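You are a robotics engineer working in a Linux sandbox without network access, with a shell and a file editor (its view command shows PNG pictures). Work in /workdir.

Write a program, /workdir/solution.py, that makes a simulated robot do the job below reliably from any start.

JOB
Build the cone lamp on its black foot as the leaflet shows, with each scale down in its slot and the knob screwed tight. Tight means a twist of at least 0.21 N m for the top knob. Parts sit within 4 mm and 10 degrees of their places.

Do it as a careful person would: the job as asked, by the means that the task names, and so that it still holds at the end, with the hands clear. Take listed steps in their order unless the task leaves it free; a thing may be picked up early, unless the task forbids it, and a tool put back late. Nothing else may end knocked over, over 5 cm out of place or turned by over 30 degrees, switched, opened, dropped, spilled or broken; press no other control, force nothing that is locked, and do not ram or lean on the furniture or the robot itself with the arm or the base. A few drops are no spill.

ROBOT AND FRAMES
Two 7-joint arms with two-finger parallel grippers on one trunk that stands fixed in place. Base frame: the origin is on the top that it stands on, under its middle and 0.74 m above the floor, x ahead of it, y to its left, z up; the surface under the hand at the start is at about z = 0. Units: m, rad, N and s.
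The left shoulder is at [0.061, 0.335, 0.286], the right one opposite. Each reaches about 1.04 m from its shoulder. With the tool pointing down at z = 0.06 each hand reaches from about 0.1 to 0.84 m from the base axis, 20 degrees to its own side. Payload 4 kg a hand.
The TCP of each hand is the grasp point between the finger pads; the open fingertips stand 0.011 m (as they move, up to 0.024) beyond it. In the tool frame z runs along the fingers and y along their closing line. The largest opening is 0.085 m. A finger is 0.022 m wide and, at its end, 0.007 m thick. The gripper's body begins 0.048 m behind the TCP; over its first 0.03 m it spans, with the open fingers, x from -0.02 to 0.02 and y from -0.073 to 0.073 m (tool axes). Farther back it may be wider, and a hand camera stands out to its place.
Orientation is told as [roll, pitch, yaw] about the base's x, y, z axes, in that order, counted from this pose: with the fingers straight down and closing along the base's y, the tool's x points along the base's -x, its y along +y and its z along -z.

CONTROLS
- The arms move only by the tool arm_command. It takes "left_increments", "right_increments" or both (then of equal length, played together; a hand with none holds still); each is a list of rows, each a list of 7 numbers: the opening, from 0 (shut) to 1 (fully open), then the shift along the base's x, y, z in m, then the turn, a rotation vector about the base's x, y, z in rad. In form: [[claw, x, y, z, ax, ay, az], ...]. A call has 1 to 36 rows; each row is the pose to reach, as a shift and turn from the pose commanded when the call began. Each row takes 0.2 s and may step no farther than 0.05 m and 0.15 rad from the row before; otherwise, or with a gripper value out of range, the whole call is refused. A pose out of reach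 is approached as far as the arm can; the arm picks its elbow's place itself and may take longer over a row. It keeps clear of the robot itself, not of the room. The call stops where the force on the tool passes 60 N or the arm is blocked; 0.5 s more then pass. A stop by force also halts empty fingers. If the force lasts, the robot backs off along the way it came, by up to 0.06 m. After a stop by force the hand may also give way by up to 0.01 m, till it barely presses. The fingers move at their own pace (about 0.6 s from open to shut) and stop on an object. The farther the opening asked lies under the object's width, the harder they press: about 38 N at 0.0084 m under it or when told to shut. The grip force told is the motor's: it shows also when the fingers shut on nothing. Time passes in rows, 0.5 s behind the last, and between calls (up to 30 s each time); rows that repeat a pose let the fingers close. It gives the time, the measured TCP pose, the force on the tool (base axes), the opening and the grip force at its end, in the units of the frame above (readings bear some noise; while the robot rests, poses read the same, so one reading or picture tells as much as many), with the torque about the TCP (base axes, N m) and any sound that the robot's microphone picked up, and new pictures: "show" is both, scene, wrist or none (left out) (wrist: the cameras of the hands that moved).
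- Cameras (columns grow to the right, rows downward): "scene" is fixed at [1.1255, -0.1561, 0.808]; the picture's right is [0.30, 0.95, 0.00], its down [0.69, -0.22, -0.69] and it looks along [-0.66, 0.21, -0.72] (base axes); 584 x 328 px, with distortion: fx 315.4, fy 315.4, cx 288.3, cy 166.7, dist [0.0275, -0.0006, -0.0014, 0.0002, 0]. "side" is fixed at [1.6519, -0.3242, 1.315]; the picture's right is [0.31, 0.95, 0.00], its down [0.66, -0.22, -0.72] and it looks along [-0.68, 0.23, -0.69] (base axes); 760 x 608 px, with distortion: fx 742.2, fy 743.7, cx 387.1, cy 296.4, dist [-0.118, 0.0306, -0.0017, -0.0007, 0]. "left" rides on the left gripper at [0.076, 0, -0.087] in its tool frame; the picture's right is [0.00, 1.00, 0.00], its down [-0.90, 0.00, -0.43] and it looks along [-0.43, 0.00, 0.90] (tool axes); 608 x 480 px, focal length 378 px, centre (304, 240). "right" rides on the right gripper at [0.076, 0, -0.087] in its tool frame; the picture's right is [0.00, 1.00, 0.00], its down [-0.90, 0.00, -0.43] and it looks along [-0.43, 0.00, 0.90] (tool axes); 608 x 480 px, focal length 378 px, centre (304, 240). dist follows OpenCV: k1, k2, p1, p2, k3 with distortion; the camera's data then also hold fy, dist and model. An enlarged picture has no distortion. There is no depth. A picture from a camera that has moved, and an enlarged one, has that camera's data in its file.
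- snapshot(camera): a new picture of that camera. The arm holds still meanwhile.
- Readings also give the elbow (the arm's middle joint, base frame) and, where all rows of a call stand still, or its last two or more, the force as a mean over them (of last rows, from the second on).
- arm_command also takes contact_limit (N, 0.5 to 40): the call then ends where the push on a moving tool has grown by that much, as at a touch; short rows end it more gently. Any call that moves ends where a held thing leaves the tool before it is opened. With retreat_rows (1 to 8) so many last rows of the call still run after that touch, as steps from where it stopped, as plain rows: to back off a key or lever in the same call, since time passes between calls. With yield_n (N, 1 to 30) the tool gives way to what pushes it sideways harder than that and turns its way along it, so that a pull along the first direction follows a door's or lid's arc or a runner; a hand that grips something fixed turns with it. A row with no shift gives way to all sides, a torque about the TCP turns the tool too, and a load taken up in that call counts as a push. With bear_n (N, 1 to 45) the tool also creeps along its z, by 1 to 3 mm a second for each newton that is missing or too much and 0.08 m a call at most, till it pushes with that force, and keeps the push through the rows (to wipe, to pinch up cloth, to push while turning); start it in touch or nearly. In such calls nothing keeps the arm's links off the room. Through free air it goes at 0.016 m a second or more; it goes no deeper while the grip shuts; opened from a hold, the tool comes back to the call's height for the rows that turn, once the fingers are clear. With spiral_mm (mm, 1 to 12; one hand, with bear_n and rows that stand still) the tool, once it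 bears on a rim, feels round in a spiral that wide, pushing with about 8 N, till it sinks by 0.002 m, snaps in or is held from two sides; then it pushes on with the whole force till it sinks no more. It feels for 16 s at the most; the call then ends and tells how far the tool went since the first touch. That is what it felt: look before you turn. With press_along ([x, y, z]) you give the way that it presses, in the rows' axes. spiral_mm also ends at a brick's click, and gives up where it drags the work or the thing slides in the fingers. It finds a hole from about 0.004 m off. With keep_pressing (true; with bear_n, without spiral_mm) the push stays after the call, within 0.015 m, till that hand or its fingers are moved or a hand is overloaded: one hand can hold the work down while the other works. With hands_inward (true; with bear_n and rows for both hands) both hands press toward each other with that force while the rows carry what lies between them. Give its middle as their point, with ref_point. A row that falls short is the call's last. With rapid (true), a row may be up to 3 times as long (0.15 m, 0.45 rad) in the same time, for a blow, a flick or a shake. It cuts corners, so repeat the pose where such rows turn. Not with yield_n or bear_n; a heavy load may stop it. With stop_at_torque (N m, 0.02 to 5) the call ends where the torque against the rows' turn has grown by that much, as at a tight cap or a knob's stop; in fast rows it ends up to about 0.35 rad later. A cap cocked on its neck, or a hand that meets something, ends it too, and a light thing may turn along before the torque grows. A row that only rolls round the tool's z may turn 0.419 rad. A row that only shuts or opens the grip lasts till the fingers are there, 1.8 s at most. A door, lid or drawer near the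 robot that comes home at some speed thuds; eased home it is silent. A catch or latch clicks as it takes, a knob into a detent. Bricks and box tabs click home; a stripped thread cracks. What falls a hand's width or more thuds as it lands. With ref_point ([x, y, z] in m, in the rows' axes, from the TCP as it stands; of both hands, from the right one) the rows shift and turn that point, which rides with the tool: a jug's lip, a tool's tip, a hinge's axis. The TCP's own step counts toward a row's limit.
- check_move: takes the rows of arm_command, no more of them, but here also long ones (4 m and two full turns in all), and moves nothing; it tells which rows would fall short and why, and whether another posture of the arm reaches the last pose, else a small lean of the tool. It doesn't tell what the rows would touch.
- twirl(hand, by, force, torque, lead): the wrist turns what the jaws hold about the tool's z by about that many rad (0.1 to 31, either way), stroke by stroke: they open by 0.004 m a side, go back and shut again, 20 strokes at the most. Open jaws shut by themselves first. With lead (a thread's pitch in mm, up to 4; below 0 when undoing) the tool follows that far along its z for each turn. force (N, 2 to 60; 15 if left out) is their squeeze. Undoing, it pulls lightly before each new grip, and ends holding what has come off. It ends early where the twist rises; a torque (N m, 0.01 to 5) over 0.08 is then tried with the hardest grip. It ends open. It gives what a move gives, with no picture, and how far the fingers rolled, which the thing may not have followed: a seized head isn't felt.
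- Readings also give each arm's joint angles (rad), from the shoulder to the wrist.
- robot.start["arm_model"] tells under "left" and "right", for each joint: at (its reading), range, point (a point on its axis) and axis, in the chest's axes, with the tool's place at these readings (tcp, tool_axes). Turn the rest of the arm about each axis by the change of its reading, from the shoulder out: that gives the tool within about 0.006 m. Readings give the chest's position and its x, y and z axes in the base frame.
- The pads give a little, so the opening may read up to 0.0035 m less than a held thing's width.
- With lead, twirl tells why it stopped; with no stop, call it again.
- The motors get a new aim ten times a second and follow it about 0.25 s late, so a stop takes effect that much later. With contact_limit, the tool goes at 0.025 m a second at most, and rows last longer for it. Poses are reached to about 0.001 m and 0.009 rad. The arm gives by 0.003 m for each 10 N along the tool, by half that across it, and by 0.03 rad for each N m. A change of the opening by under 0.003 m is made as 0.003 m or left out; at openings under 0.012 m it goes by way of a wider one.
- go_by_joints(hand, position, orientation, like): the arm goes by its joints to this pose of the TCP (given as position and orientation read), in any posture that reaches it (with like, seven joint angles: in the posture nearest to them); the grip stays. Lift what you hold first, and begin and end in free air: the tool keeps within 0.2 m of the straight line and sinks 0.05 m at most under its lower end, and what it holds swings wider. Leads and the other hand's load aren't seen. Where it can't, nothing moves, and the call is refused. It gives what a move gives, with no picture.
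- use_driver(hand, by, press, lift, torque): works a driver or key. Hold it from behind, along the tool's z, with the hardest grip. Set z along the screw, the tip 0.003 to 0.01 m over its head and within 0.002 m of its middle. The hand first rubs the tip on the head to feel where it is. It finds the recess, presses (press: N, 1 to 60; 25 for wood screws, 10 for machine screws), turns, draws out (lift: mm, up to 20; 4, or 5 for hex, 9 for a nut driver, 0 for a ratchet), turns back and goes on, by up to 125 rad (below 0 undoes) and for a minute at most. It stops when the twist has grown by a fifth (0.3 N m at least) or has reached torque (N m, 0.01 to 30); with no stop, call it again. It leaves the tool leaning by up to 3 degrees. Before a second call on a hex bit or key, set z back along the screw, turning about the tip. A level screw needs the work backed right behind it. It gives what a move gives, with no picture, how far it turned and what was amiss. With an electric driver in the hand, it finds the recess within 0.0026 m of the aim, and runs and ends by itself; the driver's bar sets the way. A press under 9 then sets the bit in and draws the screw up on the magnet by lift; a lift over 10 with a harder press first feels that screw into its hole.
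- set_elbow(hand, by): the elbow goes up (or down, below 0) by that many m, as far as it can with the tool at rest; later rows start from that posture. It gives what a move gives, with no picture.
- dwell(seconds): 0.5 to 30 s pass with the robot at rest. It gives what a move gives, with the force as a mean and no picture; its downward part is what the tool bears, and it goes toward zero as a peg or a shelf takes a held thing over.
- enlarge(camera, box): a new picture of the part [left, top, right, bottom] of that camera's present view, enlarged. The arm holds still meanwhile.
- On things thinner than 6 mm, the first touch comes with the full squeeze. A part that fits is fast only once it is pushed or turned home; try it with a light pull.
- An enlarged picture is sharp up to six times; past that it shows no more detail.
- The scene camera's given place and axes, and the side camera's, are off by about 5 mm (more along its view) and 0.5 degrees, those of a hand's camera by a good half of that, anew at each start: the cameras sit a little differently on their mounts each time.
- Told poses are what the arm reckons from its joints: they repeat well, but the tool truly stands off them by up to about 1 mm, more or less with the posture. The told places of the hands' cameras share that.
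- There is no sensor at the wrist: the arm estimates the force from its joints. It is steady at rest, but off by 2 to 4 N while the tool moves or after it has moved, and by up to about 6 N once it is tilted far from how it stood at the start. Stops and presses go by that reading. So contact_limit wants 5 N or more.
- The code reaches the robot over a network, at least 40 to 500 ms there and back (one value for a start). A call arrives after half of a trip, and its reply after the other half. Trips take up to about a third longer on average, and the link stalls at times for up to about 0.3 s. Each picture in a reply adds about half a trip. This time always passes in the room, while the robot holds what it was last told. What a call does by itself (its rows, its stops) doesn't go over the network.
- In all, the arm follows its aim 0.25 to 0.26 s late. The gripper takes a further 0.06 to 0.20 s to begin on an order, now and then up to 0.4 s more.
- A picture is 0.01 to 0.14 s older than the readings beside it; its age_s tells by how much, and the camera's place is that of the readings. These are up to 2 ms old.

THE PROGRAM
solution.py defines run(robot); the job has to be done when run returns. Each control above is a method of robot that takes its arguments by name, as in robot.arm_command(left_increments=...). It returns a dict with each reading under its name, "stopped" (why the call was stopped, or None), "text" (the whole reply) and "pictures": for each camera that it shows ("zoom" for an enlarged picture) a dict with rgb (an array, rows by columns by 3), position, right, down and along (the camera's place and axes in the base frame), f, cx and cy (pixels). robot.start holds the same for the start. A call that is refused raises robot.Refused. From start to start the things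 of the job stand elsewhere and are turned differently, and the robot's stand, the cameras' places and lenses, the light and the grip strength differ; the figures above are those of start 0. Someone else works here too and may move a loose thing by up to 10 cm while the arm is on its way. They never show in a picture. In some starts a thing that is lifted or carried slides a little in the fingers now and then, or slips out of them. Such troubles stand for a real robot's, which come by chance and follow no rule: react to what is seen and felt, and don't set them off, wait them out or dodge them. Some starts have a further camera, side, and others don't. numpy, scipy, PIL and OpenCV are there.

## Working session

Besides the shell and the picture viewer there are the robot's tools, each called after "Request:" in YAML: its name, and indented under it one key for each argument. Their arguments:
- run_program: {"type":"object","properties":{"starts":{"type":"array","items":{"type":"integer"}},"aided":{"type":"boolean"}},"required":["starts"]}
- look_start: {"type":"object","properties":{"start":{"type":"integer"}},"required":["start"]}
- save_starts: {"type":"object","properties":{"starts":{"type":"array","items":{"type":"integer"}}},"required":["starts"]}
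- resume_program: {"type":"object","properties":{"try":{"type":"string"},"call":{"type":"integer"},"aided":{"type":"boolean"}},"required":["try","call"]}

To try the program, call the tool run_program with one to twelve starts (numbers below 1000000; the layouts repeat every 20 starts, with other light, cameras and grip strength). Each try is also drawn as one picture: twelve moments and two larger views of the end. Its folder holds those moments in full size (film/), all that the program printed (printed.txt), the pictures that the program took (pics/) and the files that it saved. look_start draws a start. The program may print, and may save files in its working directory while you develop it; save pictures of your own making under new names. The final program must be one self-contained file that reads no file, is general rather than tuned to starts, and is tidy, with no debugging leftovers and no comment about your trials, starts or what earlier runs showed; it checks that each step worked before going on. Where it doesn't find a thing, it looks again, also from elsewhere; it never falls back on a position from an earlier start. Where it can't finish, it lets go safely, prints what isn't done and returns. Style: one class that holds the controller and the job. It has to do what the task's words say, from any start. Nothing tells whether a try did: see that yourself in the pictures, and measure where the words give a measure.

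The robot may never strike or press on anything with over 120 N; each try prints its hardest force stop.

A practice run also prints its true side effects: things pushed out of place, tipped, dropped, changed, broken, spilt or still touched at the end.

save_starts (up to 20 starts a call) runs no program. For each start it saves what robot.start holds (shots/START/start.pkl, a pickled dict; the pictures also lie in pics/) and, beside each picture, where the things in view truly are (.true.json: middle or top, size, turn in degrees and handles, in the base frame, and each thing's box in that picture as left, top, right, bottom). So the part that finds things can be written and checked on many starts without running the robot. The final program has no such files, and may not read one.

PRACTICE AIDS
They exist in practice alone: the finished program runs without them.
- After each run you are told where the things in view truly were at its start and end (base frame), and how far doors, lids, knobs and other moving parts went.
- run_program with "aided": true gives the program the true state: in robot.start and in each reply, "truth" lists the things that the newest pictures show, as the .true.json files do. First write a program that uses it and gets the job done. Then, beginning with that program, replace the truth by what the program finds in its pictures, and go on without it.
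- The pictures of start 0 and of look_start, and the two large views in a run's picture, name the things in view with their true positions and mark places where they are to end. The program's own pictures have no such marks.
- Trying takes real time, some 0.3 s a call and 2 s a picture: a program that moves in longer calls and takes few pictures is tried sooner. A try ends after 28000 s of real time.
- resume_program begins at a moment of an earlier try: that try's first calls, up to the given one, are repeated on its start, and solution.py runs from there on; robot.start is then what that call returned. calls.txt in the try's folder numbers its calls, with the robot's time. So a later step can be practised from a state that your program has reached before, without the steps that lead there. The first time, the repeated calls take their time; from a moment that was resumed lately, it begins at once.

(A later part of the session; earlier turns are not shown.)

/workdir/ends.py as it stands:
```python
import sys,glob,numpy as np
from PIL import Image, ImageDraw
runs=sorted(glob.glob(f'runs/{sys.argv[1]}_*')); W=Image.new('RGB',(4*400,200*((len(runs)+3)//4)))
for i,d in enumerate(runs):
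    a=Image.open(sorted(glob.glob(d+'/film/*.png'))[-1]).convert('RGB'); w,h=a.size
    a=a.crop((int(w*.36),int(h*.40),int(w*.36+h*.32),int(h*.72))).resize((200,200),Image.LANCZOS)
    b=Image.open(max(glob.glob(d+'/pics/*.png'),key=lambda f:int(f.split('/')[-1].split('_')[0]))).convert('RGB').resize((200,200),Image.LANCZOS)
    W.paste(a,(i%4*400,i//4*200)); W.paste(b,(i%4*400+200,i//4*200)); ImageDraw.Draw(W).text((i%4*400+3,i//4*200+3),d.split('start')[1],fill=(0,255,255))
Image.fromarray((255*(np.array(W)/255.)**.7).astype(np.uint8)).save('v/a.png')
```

Request:
run_program:
  starts: [301,303,305,306,308,312,313,314,315,316,317,318]

```text
start 301: the program ran to its end; ended at 1233 s after 666 calls; force stops 0; side effects: none; picture: runs/065_start301/film.png
truly, at the start (base frame, m): light sleeve middle [0.688, 0.098, 0.016], turned -45.0 degrees; large lamp ring middle [0.651, -0.064, 0.029], turned 135.0 degrees; large veneer scale middle [0.743, -0.135, 0.069], turned 135.0 degrees; large veneer scale middle [0.673, -0.206, 0.069], turned 135.0 degrees; large veneer scale middle [0.602, -0.277, 0.069], turned 135.0 degrees; large veneer scale middle [0.791, -0.183, 0.069], turned -45.0 degrees; large veneer scale middle [0.72, -0.253, 0.069], turned -45.0 degrees; large veneer scale middle [0.65, -0.324, 0.069], turned -45.0 degrees; medium lamp ring middle [0.53, -0.202, 0.027], turned -100.0 degrees; medium veneer scale middle [0.28, 0.328, 0.078], turned 135.0 degrees; medium veneer scale middle [0.209, 0.258, 0.078], turned 135.0 degrees; medium veneer scale middle [0.138, 0.187, 0.078], turned 135.0 degrees; medium veneer scale middle [0.335, 0.273, 0.078], turned -45.0 degrees; medium veneer scale middle [0.265, 0.202, 0.078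], turned -45.0 degrees; medium veneer scale middle [0.194, 0.131, 0.078], turned -45.0 degrees; small lamp ring middle [0.588, 0.096, 0.014], turned 151.0 degrees
truly, at the end (base frame, m): light sleeve middle [0.439, -0.028, 0.071], turned -51.0 degrees; large lamp ring middle [0.439, -0.028, 0.134], turned 136.0 degrees; large veneer scale middle [0.378, -0.045, 0.092], turned -164.0 degrees; large veneer scale middle [0.455, 0.033, 0.092], turned 76.0 degrees; large veneer scale middle [0.424, -0.09, 0.092], turned -104.0 degrees; large veneer scale middle [0.394, 0.016, 0.092], turned 136.0 degrees; large veneer scale middle [0.5, -0.01, 0.092], turned 18.0 degrees; large veneer scale middle [0.484, -0.073, 0.092], turned -45.0 degrees; medium lamp ring middle [0.439, -0.028, 0.171], turned -105.0 degrees; medium veneer scale middle [0.496, -0.044, 0.141], turned -15.0 degrees; medium veneer scale middle [0.454, -0.085, 0.141], turned -75.0 degrees; medium veneer scale middle [0.481, 0.014, 0.141], turned 45.0 degrees; medium veneer scale middle [0.382, -0.013, 0.141], turned 164.0 degrees; medium veneer scale middle [0.424, 0.029, 0.141], turned 105.0 degrees; medium veneer scale middle [0.397, -0.07, 0.141], turned -136.0 degrees; small lamp ring middle [0.439, -0.028, 0.194], turned 16.0 degrees
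The lamp is built and the knob is tight.

start 303: the program ran to its end; ended at 1361 s after 682 calls; force stops 0; side effects: none; picture: runs/065_start303/film.png
truly, at the start (base frame, m): light sleeve middle [0.536, 0.074, 0.052], turned -169.0 degrees; large lamp ring middle [0.651, -0.064, 0.029], turned 135.0 degrees; large veneer scale middle [0.743, -0.135, 0.069], turned 135.0 degrees; large veneer scale middle [0.673, -0.206, 0.069], turned 135.0 degrees; large veneer scale middle [0.602, -0.277, 0.069], turned 135.0 degrees; large veneer scale middle [0.791, -0.183, 0.069], turned -45.0 degrees; large veneer scale middle [0.72, -0.253, 0.069], turned -45.0 degrees; large veneer scale middle [0.65, -0.324, 0.069], turned -45.0 degrees; medium lamp ring middle [0.509, -0.182, 0.027], turned 145.0 degrees; medium veneer scale middle [0.28, 0.328, 0.078], turned 135.0 degrees; medium veneer scale middle [0.209, 0.258, 0.078], turned 135.0 degrees; medium veneer scale middle [0.138, 0.187, 0.078], turned 135.0 degrees; medium veneer scale middle [0.335, 0.273, 0.078], turned -45.0 degrees; medium veneer scale middle [0.265, 0.202, 0.078], turned -45.0 degrees; medium veneer scale middle [0.194, 0.131, 0.078], turned -45.0 degrees; small lamp ring middle [0.621, 0.106, 0.011], turned -155.0 degrees
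truly, at the end (base frame, m): light sleeve middle [0.438, -0.029, 0.071], turned -170.0 degrees; large lamp ring middle [0.439, -0.028, 0.134], turned 135.0 degrees; large veneer scale middle [0.377, -0.045, 0.092], turned -165.0 degrees; large veneer scale middle [0.5, -0.012, 0.092], turned 15.0 degrees; large veneer scale middle [0.455, 0.033, 0.092], turned 75.0 degrees; large veneer scale middle [0.393, 0.017, 0.092], turned 135.0 degrees; large veneer scale middle [0.423, -0.09, 0.092], turned -104.0 degrees; large veneer scale middle [0.484, -0.073, 0.092], turned -45.0 degrees; medium lamp ring middle [0.438, -0.028, 0.171], turned 136.0 degrees; medium veneer scale middle [0.454, -0.085, 0.141], turned -76.0 degrees; medium veneer scale middle [0.496, -0.043, 0.141], turned -14.0 degrees; medium veneer scale middle [0.48, 0.014, 0.141], turned 45.0 degrees; medium veneer scale middle [0.381, -0.015, 0.141], turned 168.0 degrees; medium veneer scale middle [0.421, 0.028, 0.141], turned 108.0 degrees; medium veneer scale middle [0.398, -0.072, 0.141], turned -132.0 degrees; small lamp ring middle [0.438, -0.028, 0.194], turned -106.0 degrees
The lamp is built and the knob is tight.

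start 305: the program ran to its end; ended at 1270 s after 667 calls; force stops 0; side effects: none; picture: runs/065_start305/film.png
truly, at the start (base frame, m): light sleeve middle [0.704, 0.086, 0.017], turned -47.0 degrees; large lamp ring middle [0.618, -0.028, 0.029], turned 42.0 degrees; large veneer scale middle [0.743, -0.135, 0.069], turned 135.0 degrees; large veneer scale middle [0.673, -0.206, 0.069], turned 135.0 degrees; large veneer scale middle [0.602, -0.277, 0.069], turned 135.0 degrees; large veneer scale middle [0.791, -0.183, 0.069], turned -45.0 degrees; large veneer scale middle [0.72, -0.254, 0.069], turned -45.0 degrees; large veneer scale middle [0.65, -0.324, 0.069], turned -45.0 degrees; medium lamp ring middle [0.522, -0.204, 0.027], turned 171.0 degrees; medium veneer scale middle [0.28, 0.328, 0.078], turned 135.0 degrees; medium veneer scale middle [0.209, 0.258, 0.078], turned 135.0 degrees; medium veneer scale middle [0.138, 0.187, 0.078], turned 135.0 degrees; medium veneer scale middle [0.335, 0.273, 0.078], turned -45.0 degrees; medium veneer scale middle [0.265, 0.202, 0.078], turned -45.0 degrees; medium veneer scale middle [0.194, 0.131, 0.078], turned -45.0 degrees; small lamp ring middle [0.489, 0.079, 0.014], turned -110.0 degrees
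truly, at the end (base frame, m): light sleeve middle [0.438, -0.028, 0.071], turned 145.0 degrees; large lamp ring middle [0.439, -0.028, 0.134], turned 13.0 degrees; large veneer scale middle [0.377, -0.043, 0.092], turned -166.0 degrees; large veneer scale middle [0.482, -0.075, 0.092], turned -47.0 degrees; large veneer scale middle [0.501, -0.014, 0.092], turned 13.0 degrees; large veneer scale middle [0.395, 0.018, 0.092], turned 134.0 degrees; large veneer scale middle [0.42, -0.089, 0.092], turned -107.0 degrees; large veneer scale middle [0.457, 0.033, 0.092], turned 74.0 degrees; medium lamp ring middle [0.439, -0.028, 0.171], turned 135.0 degrees; medium veneer scale middle [0.453, -0.085, 0.141], turned -76.0 degrees; medium veneer scale middle [0.496, -0.044, 0.141], turned -15.0 degrees; medium veneer scale middle [0.481, 0.014, 0.141], turned 45.0 degrees; medium veneer scale middle [0.382, -0.013, 0.141], turned 165.0 degrees; medium veneer scale middle [0.423, 0.029, 0.141], turned 107.0 degrees; medium veneer scale middle [0.397, -0.07, 0.141], turned -135.0 degrees; small lamp ring middle [0.439, -0.028, 0.194], turned -104.0 degrees
The lamp is built and the knob is tight.

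start 306: the program ran to its end; ended at 1274 s after 667 calls; force stops 0; side effects: none; picture: runs/065_start306/film.png
truly, at the start (base frame, m): light sleeve middle [0.725, 0.06, 0.016], turned 138.0 degrees; large lamp ring middle [0.651, -0.064, 0.029], turned 135.0 degrees; large veneer scale middle [0.743, -0.135, 0.069], turned 135.0 degrees; large veneer scale middle [0.673, -0.206, 0.069], turned 135.0 degrees; large veneer scale middle [0.602, -0.277, 0.069], turned 135.0 degrees; large veneer scale middle [0.791, -0.183, 0.069], turned -45.0 degrees; large veneer scale middle [0.72, -0.253, 0.069], turned -45.0 degrees; large veneer scale middle [0.65, -0.324, 0.069], turned -45.0 degrees; medium lamp ring middle [0.493, -0.172, 0.027], turned 93.0 degrees; medium veneer scale middle [0.28, 0.328, 0.078], turned 135.0 degrees; medium veneer scale middle [0.209, 0.258, 0.078], turned 135.0 degrees; medium veneer scale middle [0.138, 0.187, 0.078], turned 135.0 degrees; medium veneer scale middle [0.335, 0.273, 0.078], turned -45.0 degrees; medium veneer scale middle [0.265, 0.202, 0.078], turned -45.0 degrees; medium veneer scale middle [0.194, 0.131, 0.078], turned -45.0 degrees; small lamp ring middle [0.561, 0.024, 0.014], turned 68.0 degrees
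truly, at the end (base frame, m): light sleeve middle [0.439, -0.028, 0.071], turned 57.0 degrees; large lamp ring middle [0.439, -0.028, 0.134], turned -166.0 degrees; large veneer scale middle [0.377, -0.044, 0.092], turned -166.0 degrees; large veneer scale middle [0.483, -0.074, 0.092], turned -46.0 degrees; large veneer scale middle [0.456, 0.033, 0.092], turned 74.0 degrees; large veneer scale middle [0.395, 0.017, 0.092], turned 134.0 degrees; large veneer scale middle [0.422, -0.09, 0.092], turned -105.0 degrees; large veneer scale middle [0.501, -0.013, 0.092], turned 14.0 degrees; medium lamp ring middle [0.439, -0.028, 0.171], turned 76.0 degrees; medium veneer scale middle [0.382, -0.014, 0.141], turned 166.0 degrees; medium veneer scale middle [0.455, -0.085, 0.141], turned -75.0 degrees; medium veneer scale middle [0.48, 0.014, 0.141], turned 46.0 degrees; medium veneer scale middle [0.496, -0.043, 0.141], turned -15.0 degrees; medium veneer scale middle [0.423, 0.029, 0.141], turned 105.0 degrees; medium veneer scale middle [0.397, -0.07, 0.141], turned -135.0 degrees; small lamp ring middle [0.439, -0.028, 0.194], turned 14.0 degrees
The lamp is built and the knob is tight.

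start 308: the program ran to its end; ended at 1340 s after 713 calls; force stops 0; side effects: none; picture: runs/065_start308/film.png
truly, at the start (base frame, m): light sleeve middle [0.507, 0.039, 0.052], turned -45.0 degrees; large lamp ring middle [0.651, -0.064, 0.029], turned 135.0 degrees; large veneer scale middle [0.743, -0.135, 0.069], turned 135.0 degrees; large veneer scale middle [0.673, -0.206, 0.069], turned 135.0 degrees; large veneer scale middle [0.602, -0.277, 0.069], turned 135.0 degrees; large veneer scale middle [0.791, -0.183, 0.069], turned -45.0 degrees; large veneer scale middle [0.72, -0.253, 0.069], turned -45.0 degrees; large veneer scale middle [0.65, -0.324, 0.069], turned -45.0 degrees; medium lamp ring middle [0.511, -0.213, 0.027], turned -160.0 degrees; medium veneer scale middle [0.28, 0.328, 0.078], turned 135.0 degrees; medium veneer scale middle [0.209, 0.258, 0.078], turned 135.0 degrees; medium veneer scale middle [0.138, 0.187, 0.078], turned 135.0 degrees; medium veneer scale middle [0.335, 0.273, 0.078], turned -45.0 degrees; medium veneer scale middle [0.265, 0.202, 0.078], turned -45.0 degrees; medium veneer scale middle [0.194, 0.131, 0.078], turned -45.0 degrees; small lamp ring middle [0.627, 0.1, 0.011], turned 98.0 degrees
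truly, at the end (base frame, m): light sleeve middle [0.439, -0.028, 0.071], turned -46.0 degrees; large lamp ring middle [0.439, -0.028, 0.134], turned -165.0 degrees; large veneer scale middle [0.377, -0.045, 0.092], turned -164.0 degrees; large veneer scale middle [0.484, -0.073, 0.092], turned -45.0 degrees; large veneer scale middle [0.455, 0.033, 0.092], turned 75.0 degrees; large veneer scale middle [0.394, 0.016, 0.092], turned 135.0 degrees; large veneer scale middle [0.423, -0.09, 0.092], turned -104.0 degrees; large veneer scale middle [0.5, -0.012, 0.092], turned 15.0 degrees; medium lamp ring middle [0.439, -0.028, 0.171], turned -166.0 degrees; medium veneer scale middle [0.382, -0.012, 0.141], turned 164.0 degrees; medium veneer scale middle [0.482, 0.012, 0.141], turned 44.0 degrees; medium veneer scale middle [0.425, 0.029, 0.141], turned 104.0 degrees; medium veneer scale middle [0.495, -0.045, 0.141], turned -17.0 degrees; medium veneer scale middle [0.396, -0.069, 0.141], turned -137.0 degrees; medium veneer scale middle [0.453, -0.086, 0.141], turned -77.0 degrees; small lamp ring middle [0.439, -0.028, 0.194], turned 135.0 degrees
Trying again: the large scale slipped out of the fingers.
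The lamp is built and the knob is tight.

start 312: the program ran to its end; ended at 1229 s after 646 calls; force stops 0; side effects: none; picture: runs/065_start312/film.png
truly, at the start (base frame, m): light sleeve middle [0.599, 0.026, 0.052], turned -148.0 degrees; large lamp ring middle [0.65, -0.081, 0.029], turned 117.0 degrees; large veneer scale middle [0.708, -0.17, 0.069], turned 135.0 degrees; large veneer scale middle [0.637, -0.241, 0.069], turned 135.0 degrees; large veneer scale middle [0.567, -0.312, 0.069], turned 135.0 degrees; large veneer scale middle [0.756, -0.218, 0.069], turned -45.0 degrees; large veneer scale middle [0.685, -0.289, 0.069], turned -45.0 degrees; large veneer scale middle [0.614, -0.36, 0.069], turned -45.0 degrees; medium lamp ring middle [0.547, -0.176, 0.027], turned -60.0 degrees; medium veneer scale middle [0.244, 0.293, 0.078], turned 135.0 degrees; medium veneer scale middle [0.174, 0.222, 0.078], turned 135.0 degrees; medium veneer scale middle [0.103, 0.151, 0.078], turned 135.0 degrees; medium veneer scale middle [0.3, 0.238, 0.078], turned -45.0 degrees; medium veneer scale middle [0.229, 0.167, 0.078], turned -45.0 degrees; medium veneer scale middle [0.158, 0.096, 0.078], turned -45.0 degrees; small lamp ring middle [0.513, 0.046, 0.014], turned 135.0 degrees
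truly, at the end (base frame, m): light sleeve middle [0.403, -0.064, 0.071], turned -164.0 degrees; large lamp ring middle [0.403, -0.064, 0.134], turned 73.0 degrees; large veneer scale middle [0.341, -0.078, 0.092], turned -167.0 degrees; large veneer scale middle [0.422, -0.003, 0.092], turned 73.0 degrees; large veneer scale middle [0.36, -0.017, 0.092], turned 135.0 degrees; large veneer scale middle [0.465, -0.05, 0.092], turned 13.0 degrees; large veneer scale middle [0.384, -0.124, 0.092], turned -108.0 degrees; large veneer scale middle [0.447, -0.11, 0.092], turned -46.0 degrees; medium lamp ring middle [0.403, -0.064, 0.171], turned -106.0 degrees; medium veneer scale middle [0.346, -0.047, 0.141], turned 164.0 degrees; medium veneer scale middle [0.445, -0.023, 0.141], turned 45.0 degrees; medium veneer scale middle [0.418, -0.121, 0.141], turned -76.0 degrees; medium veneer scale middle [0.46, -0.08, 0.141], turned -15.0 degrees; medium veneer scale middle [0.36, -0.104, 0.141], turned -138.0 degrees; medium veneer scale middle [0.388, -0.007, 0.141], turned 105.0 degrees; small lamp ring middle [0.403, -0.064, 0.194], turned 14.0 degrees
The lamp is built and the knob is tight.

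start 313: the program ran to its end; ended at 1560 s after 796 calls; force stops 0; side effects: none; picture: runs/065_start313/film.png
truly, at the start (base frame, m): light sleeve middle [0.635, 0.069, 0.052], turned -137.0 degrees; large lamp ring middle [0.651, -0.064, 0.029], turned 135.0 degrees; large veneer scale middle [0.743, -0.135, 0.069], turned 135.0 degrees; large veneer scale middle [0.673, -0.206, 0.069], turned 135.0 degrees; large veneer scale middle [0.602, -0.277, 0.069], turned 135.0 degrees; large veneer scale middle [0.791, -0.183, 0.069], turned -45.0 degrees; large veneer scale middle [0.72, -0.253, 0.069], turned -45.0 degrees; large veneer scale middle [0.65, -0.324, 0.069], turned -45.0 degrees; medium lamp ring middle [0.541, -0.173, 0.027], turned 135.0 degrees; medium veneer scale middle [0.28, 0.328, 0.078], turned 135.0 degrees; medium veneer scale middle [0.209, 0.258, 0.078], turned 135.0 degrees; medium veneer scale middle [0.138, 0.187, 0.078], turned 135.0 degrees; medium veneer scale middle [0.335, 0.273, 0.078], turned -45.0 degrees; medium veneer scale middle [0.265, 0.202, 0.078], turned -45.0 degrees; medium veneer scale middle [0.194, 0.131, 0.078], turned -45.0 degrees; small lamp ring middle [0.409, 0.124, 0.014], turned 113.0 degrees
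truly, at the end (base frame, m): light sleeve middle [0.439, -0.029, 0.071], turned -160.0 degrees; large lamp ring middle [0.438, -0.028, 0.134], turned -165.0 degrees; large veneer scale middle [0.377, -0.044, 0.092], turned -165.0 degrees; large veneer scale middle [0.5, -0.012, 0.092], turned 15.0 degrees; large veneer scale middle [0.421, -0.09, 0.092], turned -107.0 degrees; large veneer scale middle [0.394, 0.017, 0.092], turned 135.0 degrees; large veneer scale middle [0.484, -0.073, 0.092], turned -44.0 degrees; large veneer scale middle [0.456, 0.033, 0.092], turned 73.0 degrees; medium lamp ring middle [0.439, -0.028, 0.171], turned -164.0 degrees; medium veneer scale middle [0.454, -0.086, 0.141], turned -75.0 degrees; medium veneer scale middle [0.397, -0.071, 0.141], turned -134.0 degrees; medium veneer scale middle [0.48, 0.014, 0.141], turned 47.0 degrees; medium veneer scale middle [0.381, -0.014, 0.141], turned 165.0 degrees; medium veneer scale middle [0.496, -0.043, 0.141], turned -14.0 degrees; medium veneer scale middle [0.422, 0.028, 0.141], turned 106.0 degrees; small lamp ring middle [0.439, -0.028, 0.194], turned 134.0 degrees
The lamp is built and the knob is tight.

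start 314: the program ran to its end; ended at 1447 s after 653 calls; force stops 0; side effects: none; picture: runs/065_start314/film.png
truly, at the start (base frame, m): light sleeve middle [0.523, 0.031, 0.052], turned -94.0 degrees; large lamp ring middle [0.651, -0.064, 0.029], turned 135.0 degrees; large veneer scale middle [0.743, -0.135, 0.069], turned 135.0 degrees; large veneer scale middle [0.673, -0.206, 0.069], turned 135.0 degrees; large veneer scale middle [0.602, -0.277, 0.069], turned 135.0 degrees; large veneer scale middle [0.791, -0.183, 0.069], turned -45.0 degrees; large veneer scale middle [0.72, -0.253, 0.069], turned -45.0 degrees; large veneer scale middle [0.65, -0.324, 0.069], turned -45.0 degrees; medium lamp ring middle [0.53, -0.117, 0.027], turned -44.0 degrees; medium veneer scale middle [0.28, 0.328, 0.078], turned 135.0 degrees; medium veneer scale middle [0.209, 0.258, 0.078], turned 135.0 degrees; medium veneer scale middle [0.138, 0.187, 0.078], turned 135.0 degrees; medium veneer scale middle [0.335, 0.273, 0.078], turned -45.0 degrees; medium veneer scale middle [0.265, 0.202, 0.078], turned -45.0 degrees; medium veneer scale middle [0.194, 0.131, 0.078], turned -45.0 degrees; small lamp ring middle [0.614, 0.111, 0.011], turned -55.0 degrees
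truly, at the end (base frame, m): light sleeve middle [0.439, -0.028, 0.071], turned -96.0 degrees; large lamp ring middle [0.439, -0.028, 0.134], turned -166.0 degrees; large veneer scale middle [0.377, -0.043, 0.092], turned -169.0 degrees; large veneer scale middle [0.501, -0.013, 0.092], turned 14.0 degrees; large veneer scale middle [0.483, -0.075, 0.092], turned -47.0 degrees; large veneer scale middle [0.394, 0.017, 0.092], turned 136.0 degrees; large veneer scale middle [0.42, -0.089, 0.092], turned -109.0 degrees; large veneer scale middle [0.457, 0.033, 0.092], turned 75.0 degrees; medium lamp ring middle [0.439, -0.028, 0.171], turned -105.0 degrees; medium veneer scale middle [0.496, -0.045, 0.141], turned -17.0 degrees; medium veneer scale middle [0.454, -0.086, 0.141], turned -75.0 degrees; medium veneer scale middle [0.481, 0.013, 0.141], turned 45.0 degrees; medium veneer scale middle [0.382, -0.013, 0.141], turned 165.0 degrees; medium veneer scale middle [0.397, -0.07, 0.141], turned -134.0 degrees; medium veneer scale middle [0.424, 0.029, 0.141], turned 105.0 degrees; small lamp ring middle [0.439, -0.028, 0.194], turned 15.0 degrees
The lamp is built and the knob is tight.

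start 315: the program ran to its end; ended at 1190 s after 669 calls; force stops 0; side effects: none; picture: runs/065_start315/film.png
truly, at the start (base frame, m): light sleeve middle [0.61, 0.09, 0.052], turned 43.0 degrees; large lamp ring middle [0.639, -0.04, 0.029], turned 16.0 degrees; large veneer scale middle [0.743, -0.135, 0.069], turned 135.0 degrees; large veneer scale middle [0.673, -0.206, 0.069], turned 135.0 degrees; large veneer scale middle [0.602, -0.277, 0.069], turned 135.0 degrees; large veneer scale middle [0.791, -0.183, 0.069], turned -45.0 degrees; large veneer scale middle [0.72, -0.254, 0.069], turned -45.0 degrees; large veneer scale middle [0.65, -0.324, 0.069], turned -45.0 degrees; medium lamp ring middle [0.509, -0.165, 0.027], turned -101.0 degrees; medium veneer scale middle [0.28, 0.328, 0.078], turned 135.0 degrees; medium veneer scale middle [0.209, 0.258, 0.078], turned 135.0 degrees; medium veneer scale middle [0.138, 0.187, 0.078], turned 135.0 degrees; medium veneer scale middle [0.335, 0.273, 0.078], turned -45.0 degrees; medium veneer scale middle [0.265, 0.202, 0.078], turned -45.0 degrees; medium veneer scale middle [0.194, 0.131, 0.078], turned -45.0 degrees; small lamp ring middle [0.387, 0.315, 0.014], turned 11.0 degrees
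truly, at the end (base frame, m): light sleeve middle [0.439, -0.029, 0.071], turned 33.0 degrees; large lamp ring middle [0.439, -0.028, 0.134], turned 16.0 degrees; large veneer scale middle [0.377, -0.046, 0.092], turned -164.0 degrees; large veneer scale middle [0.484, -0.073, 0.092], turned -46.0 degrees; large veneer scale middle [0.5, -0.011, 0.092], turned 15.0 degrees; large veneer scale middle [0.393, 0.016, 0.092], turned 136.0 degrees; large veneer scale middle [0.455, 0.033, 0.092], turned 75.0 degrees; large veneer scale middle [0.423, -0.09, 0.092], turned -105.0 degrees; medium lamp ring middle [0.439, -0.029, 0.171], turned -165.0 degrees; medium veneer scale middle [0.381, -0.013, 0.141], turned 165.0 degrees; medium veneer scale middle [0.397, -0.071, 0.141], turned -135.0 degrees; medium veneer scale middle [0.423, 0.028, 0.141], turned 106.0 degrees; medium veneer scale middle [0.454, -0.086, 0.141], turned -75.0 degrees; medium veneer scale middle [0.496, -0.044, 0.141], turned -14.0 degrees; medium veneer scale middle [0.48, 0.013, 0.141], turned 46.0 degrees; small lamp ring middle [0.439, -0.028, 0.194], turned -104.0 degrees
The lamp is built and the knob is tight.

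start 316: the program ran to its end; ended at 1185 s after 657 calls; force stops 0; side effects: none; picture: runs/065_start316/film.png
truly, at the start (base frame, m): light sleeve middle [0.559, -0.015, 0.052], turned 114.0 degrees; large lamp ring middle [0.716, 0.002, 0.028], turned -39.0 degrees; large veneer scale middle [0.743, -0.135, 0.069], turned 135.0 degrees; large veneer scale middle [0.673, -0.206, 0.069], turned 135.0 degrees; large veneer scale middle [0.602, -0.277, 0.069], turned 135.0 degrees; large veneer scale middle [0.791, -0.183, 0.069], turned -45.0 degrees; large veneer scale middle [0.72, -0.253, 0.069], turned -45.0 degrees; large veneer scale middle [0.65, -0.324, 0.069], turned -45.0 degrees; medium lamp ring middle [0.553, -0.187, 0.027], turned 170.0 degrees; medium veneer scale middle [0.28, 0.328, 0.078], turned 135.0 degrees; medium veneer scale middle [0.209, 0.258, 0.078], turned 135.0 degrees; medium veneer scale middle [0.138, 0.187, 0.078], turned 135.0 degrees; medium veneer scale middle [0.335, 0.273, 0.078], turned -45.0 degrees; medium veneer scale middle [0.265, 0.202, 0.078], turned -45.0 degrees; medium veneer scale middle [0.194, 0.131, 0.078], turned -45.0 degrees; small lamp ring middle [0.516, 0.177, 0.014], turned -68.0 degrees
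truly, at the end (base frame, m): light sleeve middle [0.439, -0.028, 0.071], turned 114.0 degrees; large lamp ring middle [0.439, -0.028, 0.134], turned -46.0 degrees; large veneer scale middle [0.377, -0.044, 0.092], turned -166.0 degrees; large veneer scale middle [0.483, -0.074, 0.092], turned -46.0 degrees; large veneer scale middle [0.5, -0.012, 0.092], turned 15.0 degrees; large veneer scale middle [0.394, 0.017, 0.092], turned 134.0 degrees; large veneer scale middle [0.456, 0.033, 0.092], turned 74.0 degrees; large veneer scale middle [0.421, -0.09, 0.092], turned -106.0 degrees; medium lamp ring middle [0.439, -0.028, 0.171], turned 136.0 degrees; medium veneer scale middle [0.382, -0.014, 0.141], turned 166.0 degrees; medium veneer scale middle [0.397, -0.071, 0.141], turned -135.0 degrees; medium veneer scale middle [0.423, 0.029, 0.141], turned 106.0 degrees; medium veneer scale middle [0.496, -0.043, 0.141], turned -14.0 degrees; medium veneer scale middle [0.48, 0.014, 0.141], turned 46.0 degrees; medium veneer scale middle [0.455, -0.085, 0.141], turned -75.0 degrees; small lamp ring middle [0.439, -0.028, 0.194], turned -105.0 degrees
The lamp is built and the knob is tight.

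start 317: the program ran to its end; ended at 1475 s after 745 calls; force stops 0; side effects: none; picture: runs/065_start317/film.png
truly, at the start (base frame, m): light sleeve middle [0.54, 0.013, 0.052], turned 175.0 degrees; large lamp ring middle [0.651, -0.064, 0.029], turned 135.0 degrees; large veneer scale middle [0.743, -0.135, 0.069], turned 135.0 degrees; large veneer scale middle [0.673, -0.206, 0.069], turned 135.0 degrees; large veneer scale middle [0.602, -0.277, 0.069], turned 135.0 degrees; large veneer scale middle [0.791, -0.183, 0.069], turned -45.0 degrees; large veneer scale middle [0.72, -0.253, 0.069], turned -45.0 degrees; large veneer scale middle [0.65, -0.324, 0.069], turned -45.0 degrees; medium lamp ring middle [0.572, -0.165, 0.027], turned -56.0 degrees; medium veneer scale middle [0.28, 0.328, 0.078], turned 135.0 degrees; medium veneer scale middle [0.209, 0.258, 0.078], turned 135.0 degrees; medium veneer scale middle [0.138, 0.187, 0.078], turned 135.0 degrees; medium veneer scale middle [0.335, 0.273, 0.078], turned -45.0 degrees; medium veneer scale middle [0.265, 0.202, 0.078], turned -45.0 degrees; medium veneer scale middle [0.194, 0.131, 0.078], turned -45.0 degrees; small lamp ring middle [0.329, 0.053, 0.014], turned 64.0 degrees
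truly, at the end (base frame, m): light sleeve middle [0.438, -0.029, 0.071], turned 176.0 degrees; large lamp ring middle [0.439, -0.028, 0.134], turned -164.0 degrees; large veneer scale middle [0.377, -0.045, 0.092], turned -164.0 degrees; large veneer scale middle [0.484, -0.072, 0.092], turned -44.0 degrees; large veneer scale middle [0.423, -0.09, 0.092], turned -105.0 degrees; large veneer scale middle [0.393, 0.016, 0.092], turned 136.0 degrees; large veneer scale middle [0.454, 0.034, 0.092], turned 76.0 degrees; large veneer scale middle [0.5, -0.011, 0.092], turned 16.0 degrees; medium lamp ring middle [0.439, -0.028, 0.171], turned 13.0 degrees; medium veneer scale middle [0.453, -0.086, 0.141], turned -76.0 degrees; medium veneer scale middle [0.482, 0.012, 0.141], turned 41.0 degrees; medium veneer scale middle [0.425, 0.029, 0.141], turned 103.0 degrees; medium veneer scale middle [0.382, -0.012, 0.141], turned 164.0 degrees; medium veneer scale middle [0.395, -0.069, 0.141], turned -137.0 degrees; medium veneer scale middle [0.495, -0.046, 0.141], turned -19.0 degrees; small lamp ring middle [0.439, -0.028, 0.194], turned 14.0 degrees
The lamp is built and the knob is tight.

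start 318: the program ran to its end; ended at 1232 s after 657 calls; force stops 0; side effects: none; picture: runs/065_start318/film.png
truly, at the start (base frame, m): light sleeve middle [0.683, 0.103, 0.017], turned -52.0 degrees; large lamp ring middle [0.668, -0.078, 0.029], turned -42.0 degrees; large veneer scale middle [0.743, -0.135, 0.069], turned 135.0 degrees; large veneer scale middle [0.673, -0.206, 0.069], turned 135.0 degrees; large veneer scale middle [0.602, -0.277, 0.069], turned 135.0 degrees; large veneer scale middle [0.791, -0.183, 0.069], turned -45.0 degrees; large veneer scale middle [0.72, -0.253, 0.069], turned -45.0 degrees; large veneer scale middle [0.65, -0.324, 0.069], turned -45.0 degrees; medium lamp ring middle [0.559, -0.172, 0.027], turned 157.0 degrees; medium veneer scale middle [0.28, 0.328, 0.078], turned 135.0 degrees; medium veneer scale middle [0.209, 0.258, 0.078], turned 135.0 degrees; medium veneer scale middle [0.138, 0.187, 0.078], turned 135.0 degrees; medium veneer scale middle [0.335, 0.273, 0.078], turned -45.0 degrees; medium veneer scale middle [0.265, 0.202, 0.078], turned -45.0 degrees; medium veneer scale middle [0.194, 0.131, 0.078], turned -45.0 degrees; small lamp ring middle [0.469, 0.105, 0.014], turned -71.0 degrees
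truly, at the end (base frame, m): light sleeve middle [0.439, -0.028, 0.071], turned 26.0 degrees; large lamp ring middle [0.438, -0.028, 0.134], turned 15.0 degrees; large veneer scale middle [0.377, -0.045, 0.092], turned -166.0 degrees; large veneer scale middle [0.483, -0.074, 0.092], turned -47.0 degrees; large veneer scale middle [0.455, 0.033, 0.092], turned 76.0 degrees; large veneer scale middle [0.393, 0.016, 0.092], turned 137.0 degrees; large veneer scale middle [0.421, -0.09, 0.092], turned -105.0 degrees; large veneer scale middle [0.5, -0.012, 0.092], turned 15.0 degrees; medium lamp ring middle [0.438, -0.028, 0.171], turned 135.0 degrees; medium veneer scale middle [0.453, -0.086, 0.141], turned -75.0 degrees; medium veneer scale middle [0.495, -0.044, 0.141], turned -14.0 degrees; medium veneer scale middle [0.48, 0.013, 0.141], turned 45.0 degrees; medium veneer scale middle [0.381, -0.013, 0.141], turned 165.0 degrees; medium veneer scale middle [0.397, -0.07, 0.141], turned -135.0 degrees; medium veneer scale middle [0.423, 0.029, 0.141], turned 105.0 degrees; small lamp ring middle [0.438, -0.028, 0.194], turned 15.0 degrees
The lamp is built and the knob is tight.
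```

```bash
cd /workdir; python ends.py 065; for d in runs/065_*; do echo $d $(grep -c twirl $d/calls.txt) $(grep twirl $d/calls.txt | tail -1 | cut -c1-200); done
```

```text
runs/065_start301 3 656 1217.3 s twirl
runs/065_start303 3 672 1344.0 s twirl
runs/065_start305 3 657 1254.0 s twirl
runs/065_start306 3 657 1257.2 s twirl
runs/065_start308 3 703 1324.6 s twirl
runs/065_start312 3 636 1211.9 s twirl
runs/065_start313 3 788 1548.2 s twirl
runs/065_start314 3 643 1428.6 s twirl
runs/065_start315 3 659 1174.3 s twirl
runs/065_start316 3 647 1169.6 s twirl
runs/065_start317 3 735 1459.3 s twirl
runs/065_start318 3 647 1217.3 s twirl
```

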